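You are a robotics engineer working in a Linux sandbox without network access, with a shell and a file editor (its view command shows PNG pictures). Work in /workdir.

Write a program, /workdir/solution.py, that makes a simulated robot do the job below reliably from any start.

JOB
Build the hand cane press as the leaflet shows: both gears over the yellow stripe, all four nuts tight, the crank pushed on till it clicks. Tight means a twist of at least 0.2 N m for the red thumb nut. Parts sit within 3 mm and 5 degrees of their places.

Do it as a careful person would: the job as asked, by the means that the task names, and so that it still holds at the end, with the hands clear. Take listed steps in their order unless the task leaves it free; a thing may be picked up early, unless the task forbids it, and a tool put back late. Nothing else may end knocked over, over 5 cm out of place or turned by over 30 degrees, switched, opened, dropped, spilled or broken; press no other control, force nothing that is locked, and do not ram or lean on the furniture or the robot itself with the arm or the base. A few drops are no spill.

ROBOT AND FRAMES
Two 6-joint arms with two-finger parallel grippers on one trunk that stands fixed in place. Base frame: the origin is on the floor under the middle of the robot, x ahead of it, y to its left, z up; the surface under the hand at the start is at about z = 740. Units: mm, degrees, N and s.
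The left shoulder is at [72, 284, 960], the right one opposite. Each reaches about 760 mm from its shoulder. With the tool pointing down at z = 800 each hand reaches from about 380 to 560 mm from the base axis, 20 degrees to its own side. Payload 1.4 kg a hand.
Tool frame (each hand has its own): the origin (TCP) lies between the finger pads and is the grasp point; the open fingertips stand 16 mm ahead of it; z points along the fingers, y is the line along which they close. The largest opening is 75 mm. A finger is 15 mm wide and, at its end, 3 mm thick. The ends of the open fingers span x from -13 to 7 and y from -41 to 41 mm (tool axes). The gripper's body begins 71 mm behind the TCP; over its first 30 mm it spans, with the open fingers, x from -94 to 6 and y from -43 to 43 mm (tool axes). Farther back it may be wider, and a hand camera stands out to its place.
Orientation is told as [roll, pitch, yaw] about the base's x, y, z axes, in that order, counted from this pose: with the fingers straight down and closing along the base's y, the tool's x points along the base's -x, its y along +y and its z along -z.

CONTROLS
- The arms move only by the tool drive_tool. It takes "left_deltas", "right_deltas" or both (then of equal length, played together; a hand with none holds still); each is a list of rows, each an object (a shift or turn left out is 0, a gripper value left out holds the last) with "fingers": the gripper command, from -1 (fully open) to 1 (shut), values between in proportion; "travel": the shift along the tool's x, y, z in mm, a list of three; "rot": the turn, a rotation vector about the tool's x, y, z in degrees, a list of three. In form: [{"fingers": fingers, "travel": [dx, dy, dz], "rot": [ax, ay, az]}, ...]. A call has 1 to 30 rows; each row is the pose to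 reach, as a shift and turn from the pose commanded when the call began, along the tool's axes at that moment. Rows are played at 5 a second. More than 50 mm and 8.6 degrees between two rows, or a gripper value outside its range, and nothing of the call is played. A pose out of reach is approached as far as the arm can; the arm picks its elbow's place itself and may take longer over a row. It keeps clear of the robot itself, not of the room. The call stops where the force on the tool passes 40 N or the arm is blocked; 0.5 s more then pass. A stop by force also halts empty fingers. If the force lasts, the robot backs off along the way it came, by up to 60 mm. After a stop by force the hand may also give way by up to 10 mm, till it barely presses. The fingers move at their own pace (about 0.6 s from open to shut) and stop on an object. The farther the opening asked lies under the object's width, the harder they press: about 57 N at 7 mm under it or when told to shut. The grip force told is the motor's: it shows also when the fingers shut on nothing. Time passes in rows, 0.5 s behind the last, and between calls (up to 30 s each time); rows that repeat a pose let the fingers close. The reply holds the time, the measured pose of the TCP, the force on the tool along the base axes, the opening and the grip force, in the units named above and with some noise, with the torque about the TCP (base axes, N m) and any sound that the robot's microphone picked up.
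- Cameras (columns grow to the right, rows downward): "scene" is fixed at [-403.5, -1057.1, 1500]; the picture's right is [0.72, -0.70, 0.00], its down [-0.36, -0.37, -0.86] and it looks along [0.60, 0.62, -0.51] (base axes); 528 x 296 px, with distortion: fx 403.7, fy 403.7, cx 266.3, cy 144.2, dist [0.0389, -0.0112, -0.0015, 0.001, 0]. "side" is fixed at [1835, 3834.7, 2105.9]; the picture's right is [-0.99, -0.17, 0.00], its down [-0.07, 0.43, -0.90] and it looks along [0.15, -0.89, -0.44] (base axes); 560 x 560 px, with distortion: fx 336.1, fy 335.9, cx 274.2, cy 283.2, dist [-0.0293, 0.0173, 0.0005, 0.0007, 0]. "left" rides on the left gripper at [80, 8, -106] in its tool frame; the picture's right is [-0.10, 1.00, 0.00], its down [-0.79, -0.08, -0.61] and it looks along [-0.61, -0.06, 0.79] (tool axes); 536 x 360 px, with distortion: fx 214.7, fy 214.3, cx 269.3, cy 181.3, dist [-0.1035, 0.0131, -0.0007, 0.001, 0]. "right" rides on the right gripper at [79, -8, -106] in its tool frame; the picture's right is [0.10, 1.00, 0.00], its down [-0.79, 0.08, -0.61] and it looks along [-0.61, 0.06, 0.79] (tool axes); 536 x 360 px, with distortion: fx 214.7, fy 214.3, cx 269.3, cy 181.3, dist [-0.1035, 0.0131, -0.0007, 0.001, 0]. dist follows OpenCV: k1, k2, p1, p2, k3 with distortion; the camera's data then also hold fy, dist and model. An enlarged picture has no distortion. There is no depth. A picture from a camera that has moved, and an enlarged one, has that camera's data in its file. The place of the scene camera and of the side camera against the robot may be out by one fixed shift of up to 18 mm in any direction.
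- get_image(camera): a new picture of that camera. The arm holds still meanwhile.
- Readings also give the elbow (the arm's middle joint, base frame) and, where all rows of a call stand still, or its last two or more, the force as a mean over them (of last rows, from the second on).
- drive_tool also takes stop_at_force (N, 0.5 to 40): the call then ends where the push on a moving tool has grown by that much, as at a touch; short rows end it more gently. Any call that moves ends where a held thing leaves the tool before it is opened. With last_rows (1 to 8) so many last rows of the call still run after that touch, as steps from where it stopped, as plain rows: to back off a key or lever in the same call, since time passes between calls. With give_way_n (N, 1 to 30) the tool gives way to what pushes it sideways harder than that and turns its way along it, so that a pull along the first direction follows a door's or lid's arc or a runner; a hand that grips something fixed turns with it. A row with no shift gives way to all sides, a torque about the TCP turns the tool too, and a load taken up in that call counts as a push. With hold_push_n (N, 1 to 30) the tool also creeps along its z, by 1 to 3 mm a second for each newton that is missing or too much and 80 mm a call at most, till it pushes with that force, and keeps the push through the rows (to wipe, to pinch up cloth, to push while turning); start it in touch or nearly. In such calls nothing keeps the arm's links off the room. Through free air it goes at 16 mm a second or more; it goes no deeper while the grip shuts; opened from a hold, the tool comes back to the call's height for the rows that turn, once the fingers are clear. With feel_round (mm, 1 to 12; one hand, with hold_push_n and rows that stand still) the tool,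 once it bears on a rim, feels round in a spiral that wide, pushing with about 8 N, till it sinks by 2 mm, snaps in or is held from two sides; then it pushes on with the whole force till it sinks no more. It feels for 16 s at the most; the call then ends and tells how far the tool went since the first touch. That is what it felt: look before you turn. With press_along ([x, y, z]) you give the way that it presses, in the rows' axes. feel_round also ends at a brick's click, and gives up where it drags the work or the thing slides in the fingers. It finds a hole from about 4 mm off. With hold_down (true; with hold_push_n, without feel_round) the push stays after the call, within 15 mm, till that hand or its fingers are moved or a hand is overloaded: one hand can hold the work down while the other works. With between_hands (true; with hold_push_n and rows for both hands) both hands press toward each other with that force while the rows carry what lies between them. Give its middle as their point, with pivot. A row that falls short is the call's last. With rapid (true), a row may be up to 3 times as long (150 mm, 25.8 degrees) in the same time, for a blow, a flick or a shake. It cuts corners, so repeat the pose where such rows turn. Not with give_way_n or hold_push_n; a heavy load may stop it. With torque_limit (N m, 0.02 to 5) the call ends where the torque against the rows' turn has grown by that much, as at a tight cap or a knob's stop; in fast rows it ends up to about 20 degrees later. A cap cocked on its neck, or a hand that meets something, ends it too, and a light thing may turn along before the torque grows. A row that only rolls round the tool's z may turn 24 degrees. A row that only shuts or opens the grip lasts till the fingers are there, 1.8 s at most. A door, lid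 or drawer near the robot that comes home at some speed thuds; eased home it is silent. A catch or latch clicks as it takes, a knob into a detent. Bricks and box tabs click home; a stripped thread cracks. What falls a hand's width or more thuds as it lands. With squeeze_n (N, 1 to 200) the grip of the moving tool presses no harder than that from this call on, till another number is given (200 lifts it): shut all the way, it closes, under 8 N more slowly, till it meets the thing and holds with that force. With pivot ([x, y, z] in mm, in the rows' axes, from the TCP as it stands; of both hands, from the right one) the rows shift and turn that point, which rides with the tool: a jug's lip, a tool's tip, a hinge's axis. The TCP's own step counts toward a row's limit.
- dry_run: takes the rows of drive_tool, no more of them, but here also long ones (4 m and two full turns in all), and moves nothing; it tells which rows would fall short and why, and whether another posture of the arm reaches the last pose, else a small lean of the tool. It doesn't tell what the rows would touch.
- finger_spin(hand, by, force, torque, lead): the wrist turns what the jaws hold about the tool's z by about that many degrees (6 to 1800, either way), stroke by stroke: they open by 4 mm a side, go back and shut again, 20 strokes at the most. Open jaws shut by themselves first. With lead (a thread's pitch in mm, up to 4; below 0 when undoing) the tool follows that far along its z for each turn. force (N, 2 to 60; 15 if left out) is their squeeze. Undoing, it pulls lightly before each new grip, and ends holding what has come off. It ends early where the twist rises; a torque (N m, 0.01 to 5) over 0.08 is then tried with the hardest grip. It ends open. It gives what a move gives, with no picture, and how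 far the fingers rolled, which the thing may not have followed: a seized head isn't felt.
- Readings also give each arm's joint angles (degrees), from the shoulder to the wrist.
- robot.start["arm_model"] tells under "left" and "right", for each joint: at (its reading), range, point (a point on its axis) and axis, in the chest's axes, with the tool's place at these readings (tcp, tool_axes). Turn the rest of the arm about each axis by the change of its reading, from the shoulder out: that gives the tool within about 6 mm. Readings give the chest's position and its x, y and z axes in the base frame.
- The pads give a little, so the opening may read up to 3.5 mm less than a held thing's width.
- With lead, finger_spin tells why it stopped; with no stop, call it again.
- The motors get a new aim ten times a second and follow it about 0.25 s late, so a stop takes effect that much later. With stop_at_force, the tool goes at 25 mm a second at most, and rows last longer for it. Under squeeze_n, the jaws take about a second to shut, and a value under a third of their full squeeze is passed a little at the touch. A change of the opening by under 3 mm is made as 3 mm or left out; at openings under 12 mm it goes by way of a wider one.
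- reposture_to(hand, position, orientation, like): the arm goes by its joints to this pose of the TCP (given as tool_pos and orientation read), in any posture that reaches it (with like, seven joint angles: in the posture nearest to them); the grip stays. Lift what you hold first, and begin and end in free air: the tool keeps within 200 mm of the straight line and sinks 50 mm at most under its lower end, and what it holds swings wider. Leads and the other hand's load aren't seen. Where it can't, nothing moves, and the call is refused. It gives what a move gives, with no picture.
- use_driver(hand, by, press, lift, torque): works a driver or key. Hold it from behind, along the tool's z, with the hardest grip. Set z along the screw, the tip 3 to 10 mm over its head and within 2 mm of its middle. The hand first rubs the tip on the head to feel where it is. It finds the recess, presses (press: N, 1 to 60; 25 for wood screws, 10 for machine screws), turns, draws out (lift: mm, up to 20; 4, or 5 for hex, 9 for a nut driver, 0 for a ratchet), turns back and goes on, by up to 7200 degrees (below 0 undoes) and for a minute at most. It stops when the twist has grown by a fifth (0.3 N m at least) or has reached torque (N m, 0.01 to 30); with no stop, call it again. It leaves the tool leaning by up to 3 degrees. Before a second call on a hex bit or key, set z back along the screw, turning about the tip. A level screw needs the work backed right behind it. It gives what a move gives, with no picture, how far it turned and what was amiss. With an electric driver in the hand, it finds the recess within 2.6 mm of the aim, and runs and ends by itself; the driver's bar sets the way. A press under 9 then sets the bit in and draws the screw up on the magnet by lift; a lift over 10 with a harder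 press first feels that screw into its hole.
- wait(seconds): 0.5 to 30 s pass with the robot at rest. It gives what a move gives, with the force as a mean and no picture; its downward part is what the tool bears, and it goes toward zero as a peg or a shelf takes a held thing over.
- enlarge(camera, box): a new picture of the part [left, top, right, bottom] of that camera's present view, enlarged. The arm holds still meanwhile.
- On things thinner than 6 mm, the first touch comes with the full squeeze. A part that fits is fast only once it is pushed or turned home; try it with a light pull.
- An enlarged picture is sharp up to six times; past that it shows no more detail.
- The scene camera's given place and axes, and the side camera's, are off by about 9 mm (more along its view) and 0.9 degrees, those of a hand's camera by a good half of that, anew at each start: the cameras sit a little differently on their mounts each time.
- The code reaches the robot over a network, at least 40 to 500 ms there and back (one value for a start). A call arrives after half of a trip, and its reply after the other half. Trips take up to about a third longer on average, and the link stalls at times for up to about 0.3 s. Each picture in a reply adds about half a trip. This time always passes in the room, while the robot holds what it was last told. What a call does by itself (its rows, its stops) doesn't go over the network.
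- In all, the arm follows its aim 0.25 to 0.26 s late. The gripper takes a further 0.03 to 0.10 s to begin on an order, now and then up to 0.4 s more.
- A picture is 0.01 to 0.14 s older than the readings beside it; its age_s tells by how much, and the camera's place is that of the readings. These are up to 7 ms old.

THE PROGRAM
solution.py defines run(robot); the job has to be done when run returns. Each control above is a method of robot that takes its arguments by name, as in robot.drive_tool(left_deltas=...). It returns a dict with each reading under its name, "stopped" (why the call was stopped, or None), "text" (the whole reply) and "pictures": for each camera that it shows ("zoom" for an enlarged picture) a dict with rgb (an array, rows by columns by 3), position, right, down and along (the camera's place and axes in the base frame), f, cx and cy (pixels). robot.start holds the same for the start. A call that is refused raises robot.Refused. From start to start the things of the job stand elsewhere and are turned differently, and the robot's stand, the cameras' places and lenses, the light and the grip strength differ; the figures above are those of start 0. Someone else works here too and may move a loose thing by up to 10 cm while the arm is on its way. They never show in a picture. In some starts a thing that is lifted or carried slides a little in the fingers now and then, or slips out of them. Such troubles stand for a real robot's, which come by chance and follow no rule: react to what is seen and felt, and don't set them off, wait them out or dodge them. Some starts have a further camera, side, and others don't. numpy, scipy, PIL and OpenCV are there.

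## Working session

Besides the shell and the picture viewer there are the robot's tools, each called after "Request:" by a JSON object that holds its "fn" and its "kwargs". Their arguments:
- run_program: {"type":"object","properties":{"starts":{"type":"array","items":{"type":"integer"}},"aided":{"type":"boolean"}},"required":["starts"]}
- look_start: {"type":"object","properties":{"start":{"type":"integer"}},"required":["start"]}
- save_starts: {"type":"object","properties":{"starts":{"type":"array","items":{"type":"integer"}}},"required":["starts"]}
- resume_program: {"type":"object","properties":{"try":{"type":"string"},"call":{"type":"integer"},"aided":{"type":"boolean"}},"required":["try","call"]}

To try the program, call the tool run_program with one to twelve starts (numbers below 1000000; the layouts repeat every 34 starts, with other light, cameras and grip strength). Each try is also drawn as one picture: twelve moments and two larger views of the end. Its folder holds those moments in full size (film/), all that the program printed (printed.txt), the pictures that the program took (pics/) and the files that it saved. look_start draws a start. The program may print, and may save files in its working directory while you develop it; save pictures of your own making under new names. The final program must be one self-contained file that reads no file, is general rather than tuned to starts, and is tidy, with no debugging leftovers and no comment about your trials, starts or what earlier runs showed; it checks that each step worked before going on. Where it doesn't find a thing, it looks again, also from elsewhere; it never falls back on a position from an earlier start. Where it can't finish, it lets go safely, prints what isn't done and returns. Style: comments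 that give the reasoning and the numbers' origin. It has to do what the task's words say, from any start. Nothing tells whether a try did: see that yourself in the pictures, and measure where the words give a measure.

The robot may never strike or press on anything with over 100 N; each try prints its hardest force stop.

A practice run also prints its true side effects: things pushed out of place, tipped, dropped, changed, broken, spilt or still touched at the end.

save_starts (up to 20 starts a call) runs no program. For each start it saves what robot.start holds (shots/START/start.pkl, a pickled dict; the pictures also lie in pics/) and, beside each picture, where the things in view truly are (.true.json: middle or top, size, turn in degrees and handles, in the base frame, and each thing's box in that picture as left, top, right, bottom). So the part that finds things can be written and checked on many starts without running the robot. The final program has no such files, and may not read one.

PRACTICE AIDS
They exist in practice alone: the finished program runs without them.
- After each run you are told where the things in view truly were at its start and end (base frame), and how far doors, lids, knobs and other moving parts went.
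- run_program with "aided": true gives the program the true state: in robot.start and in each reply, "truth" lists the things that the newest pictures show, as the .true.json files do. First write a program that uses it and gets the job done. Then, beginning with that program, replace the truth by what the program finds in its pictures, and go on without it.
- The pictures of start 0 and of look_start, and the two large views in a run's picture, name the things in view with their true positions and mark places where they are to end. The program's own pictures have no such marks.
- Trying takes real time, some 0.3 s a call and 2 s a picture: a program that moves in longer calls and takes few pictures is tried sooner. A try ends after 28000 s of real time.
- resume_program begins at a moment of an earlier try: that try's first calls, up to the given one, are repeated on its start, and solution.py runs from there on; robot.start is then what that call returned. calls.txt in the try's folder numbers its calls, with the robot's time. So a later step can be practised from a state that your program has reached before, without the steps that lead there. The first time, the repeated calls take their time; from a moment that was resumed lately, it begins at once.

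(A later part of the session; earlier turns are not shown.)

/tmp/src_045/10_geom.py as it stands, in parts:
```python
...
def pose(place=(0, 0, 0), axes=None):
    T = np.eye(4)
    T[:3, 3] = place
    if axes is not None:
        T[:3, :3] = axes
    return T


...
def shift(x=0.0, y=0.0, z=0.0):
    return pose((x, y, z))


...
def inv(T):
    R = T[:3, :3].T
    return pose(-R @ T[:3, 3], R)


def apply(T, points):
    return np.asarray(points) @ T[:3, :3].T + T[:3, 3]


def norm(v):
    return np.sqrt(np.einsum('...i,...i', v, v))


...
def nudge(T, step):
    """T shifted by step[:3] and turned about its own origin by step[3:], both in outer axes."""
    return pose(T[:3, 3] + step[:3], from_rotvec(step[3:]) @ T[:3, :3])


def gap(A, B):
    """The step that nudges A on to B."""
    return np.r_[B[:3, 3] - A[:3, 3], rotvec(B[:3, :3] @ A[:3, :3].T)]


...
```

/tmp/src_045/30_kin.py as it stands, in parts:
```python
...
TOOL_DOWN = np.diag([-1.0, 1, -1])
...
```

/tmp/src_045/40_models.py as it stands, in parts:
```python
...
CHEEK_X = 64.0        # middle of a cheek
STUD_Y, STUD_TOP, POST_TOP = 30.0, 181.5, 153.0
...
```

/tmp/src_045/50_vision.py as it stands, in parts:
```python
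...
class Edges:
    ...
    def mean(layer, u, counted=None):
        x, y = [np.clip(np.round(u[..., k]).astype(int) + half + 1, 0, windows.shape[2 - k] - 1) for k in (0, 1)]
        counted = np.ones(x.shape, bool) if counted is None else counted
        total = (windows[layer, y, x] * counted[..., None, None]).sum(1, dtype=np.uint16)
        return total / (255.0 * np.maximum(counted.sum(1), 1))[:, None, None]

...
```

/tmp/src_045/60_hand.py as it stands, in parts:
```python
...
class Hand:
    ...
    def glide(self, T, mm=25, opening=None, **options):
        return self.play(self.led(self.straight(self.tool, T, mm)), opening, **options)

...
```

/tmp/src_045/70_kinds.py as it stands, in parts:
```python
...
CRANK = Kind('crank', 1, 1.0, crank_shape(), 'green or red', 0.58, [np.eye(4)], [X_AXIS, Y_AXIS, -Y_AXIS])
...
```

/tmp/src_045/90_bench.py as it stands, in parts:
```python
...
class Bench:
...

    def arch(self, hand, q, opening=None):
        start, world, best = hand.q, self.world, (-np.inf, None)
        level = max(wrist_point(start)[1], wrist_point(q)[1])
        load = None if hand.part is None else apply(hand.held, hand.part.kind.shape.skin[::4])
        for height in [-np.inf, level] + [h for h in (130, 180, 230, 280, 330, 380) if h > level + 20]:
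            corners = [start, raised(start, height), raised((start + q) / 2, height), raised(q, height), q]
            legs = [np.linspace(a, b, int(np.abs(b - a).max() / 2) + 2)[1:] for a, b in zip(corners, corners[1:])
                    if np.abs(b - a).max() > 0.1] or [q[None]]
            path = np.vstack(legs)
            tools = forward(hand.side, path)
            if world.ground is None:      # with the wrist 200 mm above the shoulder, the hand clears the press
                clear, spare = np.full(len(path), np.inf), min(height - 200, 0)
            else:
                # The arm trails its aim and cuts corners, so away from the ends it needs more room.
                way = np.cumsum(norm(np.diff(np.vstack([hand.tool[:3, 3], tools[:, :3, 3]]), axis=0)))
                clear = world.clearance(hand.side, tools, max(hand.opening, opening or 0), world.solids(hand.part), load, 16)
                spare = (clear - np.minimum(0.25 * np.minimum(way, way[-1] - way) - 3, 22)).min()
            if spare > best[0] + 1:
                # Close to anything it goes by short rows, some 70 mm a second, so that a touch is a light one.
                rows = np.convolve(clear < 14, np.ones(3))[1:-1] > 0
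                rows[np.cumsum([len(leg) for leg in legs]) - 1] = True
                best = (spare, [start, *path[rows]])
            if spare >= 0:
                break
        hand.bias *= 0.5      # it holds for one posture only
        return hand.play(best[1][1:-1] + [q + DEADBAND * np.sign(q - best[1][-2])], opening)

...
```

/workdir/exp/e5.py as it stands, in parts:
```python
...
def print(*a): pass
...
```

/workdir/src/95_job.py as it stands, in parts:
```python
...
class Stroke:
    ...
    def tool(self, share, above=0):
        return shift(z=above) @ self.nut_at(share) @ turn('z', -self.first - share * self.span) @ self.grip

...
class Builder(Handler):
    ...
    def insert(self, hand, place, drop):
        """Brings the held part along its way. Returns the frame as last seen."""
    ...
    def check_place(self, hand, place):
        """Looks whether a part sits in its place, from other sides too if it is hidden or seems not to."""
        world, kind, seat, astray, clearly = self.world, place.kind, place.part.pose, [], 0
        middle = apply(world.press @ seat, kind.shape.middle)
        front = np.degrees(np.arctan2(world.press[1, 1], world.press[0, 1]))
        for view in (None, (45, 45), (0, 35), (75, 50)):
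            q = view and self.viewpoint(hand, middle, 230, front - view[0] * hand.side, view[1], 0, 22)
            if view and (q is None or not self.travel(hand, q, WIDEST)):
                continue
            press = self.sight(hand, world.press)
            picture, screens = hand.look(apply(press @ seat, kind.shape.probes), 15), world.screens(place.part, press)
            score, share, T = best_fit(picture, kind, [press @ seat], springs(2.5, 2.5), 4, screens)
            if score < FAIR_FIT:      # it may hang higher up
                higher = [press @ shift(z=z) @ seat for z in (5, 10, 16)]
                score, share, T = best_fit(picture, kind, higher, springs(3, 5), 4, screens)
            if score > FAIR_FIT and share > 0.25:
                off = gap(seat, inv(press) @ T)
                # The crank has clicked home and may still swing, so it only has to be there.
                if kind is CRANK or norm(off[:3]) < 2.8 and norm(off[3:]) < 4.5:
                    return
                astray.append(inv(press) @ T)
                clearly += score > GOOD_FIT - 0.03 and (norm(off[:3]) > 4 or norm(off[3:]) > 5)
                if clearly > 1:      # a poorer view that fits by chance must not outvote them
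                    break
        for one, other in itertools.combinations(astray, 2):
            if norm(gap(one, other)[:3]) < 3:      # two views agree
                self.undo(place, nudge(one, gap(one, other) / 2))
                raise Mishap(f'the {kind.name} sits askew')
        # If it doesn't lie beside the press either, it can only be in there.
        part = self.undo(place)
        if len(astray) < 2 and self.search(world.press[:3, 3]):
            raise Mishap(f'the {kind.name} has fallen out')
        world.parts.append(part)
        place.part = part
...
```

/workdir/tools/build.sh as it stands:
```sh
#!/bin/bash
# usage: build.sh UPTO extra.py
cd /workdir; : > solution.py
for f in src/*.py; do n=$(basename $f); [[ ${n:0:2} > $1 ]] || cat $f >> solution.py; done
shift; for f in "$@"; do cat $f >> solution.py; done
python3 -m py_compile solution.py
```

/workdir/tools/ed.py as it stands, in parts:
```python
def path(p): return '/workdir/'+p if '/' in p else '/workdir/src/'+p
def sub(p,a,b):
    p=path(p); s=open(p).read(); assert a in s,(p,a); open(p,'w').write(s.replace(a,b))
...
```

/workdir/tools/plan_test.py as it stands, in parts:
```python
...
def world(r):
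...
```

```bash
cd /workdir; python3 - <<'E'
import sys; sys.path.insert(0,'tools')
from ed import sub
sub('src/90_bench.py','''    def arch(self, hand, q, opening=None):
        start, world, best''','''    def climb_out(self, hand):
        """An empty hand that is down between the cheeks has no room to turn, so it first goes straight up."""
        if hand.part is None and self.world.ground is not None:
            x, y, z = apply(inv(self.world.press), hand.tool[:3, 3])
            if max(abs(x), abs(y)) < CHEEK_X - 10 and z < POST_TOP - 20:
                hand.glide(shift(z=STUD_TOP + 5 - z) @ hand.tool, 10)

    def arch(self, hand, q, opening=None):
        self.climb_out(hand)
        start, world, best''')
sub('src/95_job.py','''        middle = apply(world.press @ seat, kind.shape.middle)
        front =''','''        middle = apply(world.press @ seat, kind.shape.middle)

        def sits(off):      # the job's 3 mm and 5 degrees, less a margin
            return norm(off[:3]) < 2.8 and norm(off[3:]) < 4.5

        front =''')
sub('src/95_job.py','''if kind is CRANK or norm(off[:3]) < 2.8 and norm(off[3:]) < 4.5:''','''if kind is CRANK or sits(off):''')
sub('src/95_job.py','''        for one, other in itertools.combinations(astray, 2):
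''','''        if len(astray) > 1 and clearly < 2 and sits(np.mean([gap(seat, T) for T in astray], axis=0)):
            return      # each view errs along its own line of sight, so their mean is surer
        for one, other in itertools.combinations(astray, 2):
''')
E
cat > /tmp/unit.py <<'E'
src=open('/workdir/tools/fake.py').read()
exec(src)
job=JOB[0]; W=job.world; h=job.hands[-1]; n=[]
for p in W.parts: p.fitted=False
# climb_out: from the hover pose over the strainer, and not from elsewhere
g0=Hand.glide; Hand.glide=lambda s,T,*a,**k: n.append(T) or True
for where in ((0,0,97),(0,0,200),(150,0,60),(0,-94,120)):
    T=W.press@shift(*where)@pose((0,0,0),TOOL_DOWN); stub=types.SimpleNamespace(part=None,tool=T,glide=lambda T,mm: n.append(T)); n.clear()
    job.climb_out(stub); print(where,'->',[apply(inv(W.press),t[:3,3]).round(1) for t in n])
Hand.glide=g0
# check_place: scattered views are accepted, views that agree on a fault are not
for name,offs in (('scattered',[(3.2,0,0,0,0,0),(0,3.2,0,0,0,0),(-3,0,1,0,0,0),(0,-3.2,0,0,0,0)]),('askew',[(0,2,3.5,6,0,0)]*4),('off',[(3.4,0,0,0,0,0)]*4)):
    place=job.steps[1][0]; part=place.part or keep; keep=part; place.part=part; part.pose=place.pose; part.fitted=True; it=iter(offs)
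    job.sight=lambda hand,press,mm=5: press
    best_fit=lambda p,k,starts,*a,**kk: (0.85,1.0,W.press@nudge(place.pose,np.array(next(it),float)))
    try: job.check_place(h,place); print(name,'accepted',job.doubts)
    except Mishap as m: print(name,m)
E
timeout 200 python3 /tmp/unit.py 2>&1 | tail -14 | cut -c1-260; echo "climbs in the normal flow:"; grep -A1 "climb_out" /tmp/off/log.txt | grep -c glide
```

```text
0 0 195 95 8 | 1 0 242 143 9 | 2 0 296 210 13 | 2 1 347 270 18 | 3 0 402 329 21 | 4 0 439 370 23 | 4 1 477 413 24 | 5 0 544 486 31 | 6 0 571 517 31 | 6 1 600 550 32 | 7 0 634 587 32 | 7 1 665 622 33 | 8 0 799 808 35 | 8 1 944 1001 37 | 8 2 1079 1203 39 | 8 3 1
RSS 382.164
(0, 0, 97) -> [array([  0. ,   0. , 186.5])]
(0, 0, 200) -> []
(150, 0, 60) -> []
(0, -94, 120) -> []
scattered accepted []
askew the strainer sits askew
off the strainer sits askew
climbs in the normal flow:
0
```

```bash
cd /workdir; cp solution.py /tmp/solution_before_final.py; tools/build.sh 99; tail -6 solution.py; echo "markers: $(grep -c -E 'PRACTICE|truth' solution.py)"; python3 -m py_compile solution.py && echo compiled; diff /tmp/solution_before_final.py solution.py; wc -l solution.py; grep -n -E "open\(|imwrite|np\.save|pickle|np\.load|imread" solution.py | head
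```

```text
        builder.build()
    except (Unfinished, Mishap, robot.Refused) as trouble:
        print(f'Stopped, as {trouble}. Not done: {", ".join(builder.left_to_do())}.')
    builder.stand_clear()
    if builder.doubts:
        print(f'Put in, but not clearly seen in place: {", ".join(builder.doubts)}.')
markers: 0
compiled
1720a1721,1727
>     def climb_out(self, hand):
>         """An empty hand that is down between the cheeks has no room to turn, so it first goes straight up."""
>         if hand.part is None and self.world.ground is not None:
>             x, y, z = apply(inv(self.world.press), hand.tool[:3, 3])
>             if max(abs(x), abs(y)) < CHEEK_X - 10 and z < POST_TOP - 20:
>                 hand.glide(shift(z=STUD_TOP + 5 - z) @ hand.tool, 10)
> 
1721a1729
>         self.climb_out(hand)
2459a2468,2471
> 
>         def sits(off):      # the job's 3 mm and 5 degrees, less a margin
>             return norm(off[:3]) < 2.8 and norm(off[3:]) < 4.5
> 
2474c2486
<                 if kind is CRANK or norm(off[:3]) < 2.8 and norm(off[3:]) < 4.5:
---
>                 if kind is CRANK or sits(off):
2479a2492,2493
>         if len(astray) > 1 and clearly < 2 and sits(np.mean([gap(seat, T) for T in astray], axis=0)):
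>             return      # each view errs along its own line of sight, so their mean is surer
2656 solution.py
```

```bash
cd /workdir; python3 - <<'E'
import ast, builtins, importlib.util, symtable
src = open('solution.py').read()
spec = importlib.util.spec_from_file_location('s', 'solution.py'); m = importlib.util.module_from_spec(spec); spec.loader.exec_module(m)
missing = set()
def walk(t):
    for s in t.get_symbols():
        if s.is_global() and s.is_referenced() and not hasattr(m, s.get_name()) and not hasattr(builtins, s.get_name()):
            missing.add((t.get_name(), s.get_name()))
    for c in t.get_children(): walk(c)
walk(symtable.symtable(src, 'solution.py', 'exec'))
print('undefined globals:', missing, '| run:', callable(m.run))
print(sorted({(n.module if isinstance(n, ast.ImportFrom) else n.names[0].name) for n in ast.walk(ast.parse(src)) if isinstance(n, (ast.Import, ast.ImportFrom))}))
E
grep -n -i -E "start [0-9]+|run 0[0-9]+|earlier run|trial|debug|TODO" solution.py | head
```

```text
undefined globals: {('top', 'a'), ('top', 'x'), ('top', 'kind'), ('top', 'p'), ('top', 'y'), ('top', 'back')} | run: True
['contextlib', 'cv2', 'itertools', 'numpy', 'scipy.optimize', 'scipy.spatial', 'scipy.spatial.transform']
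```

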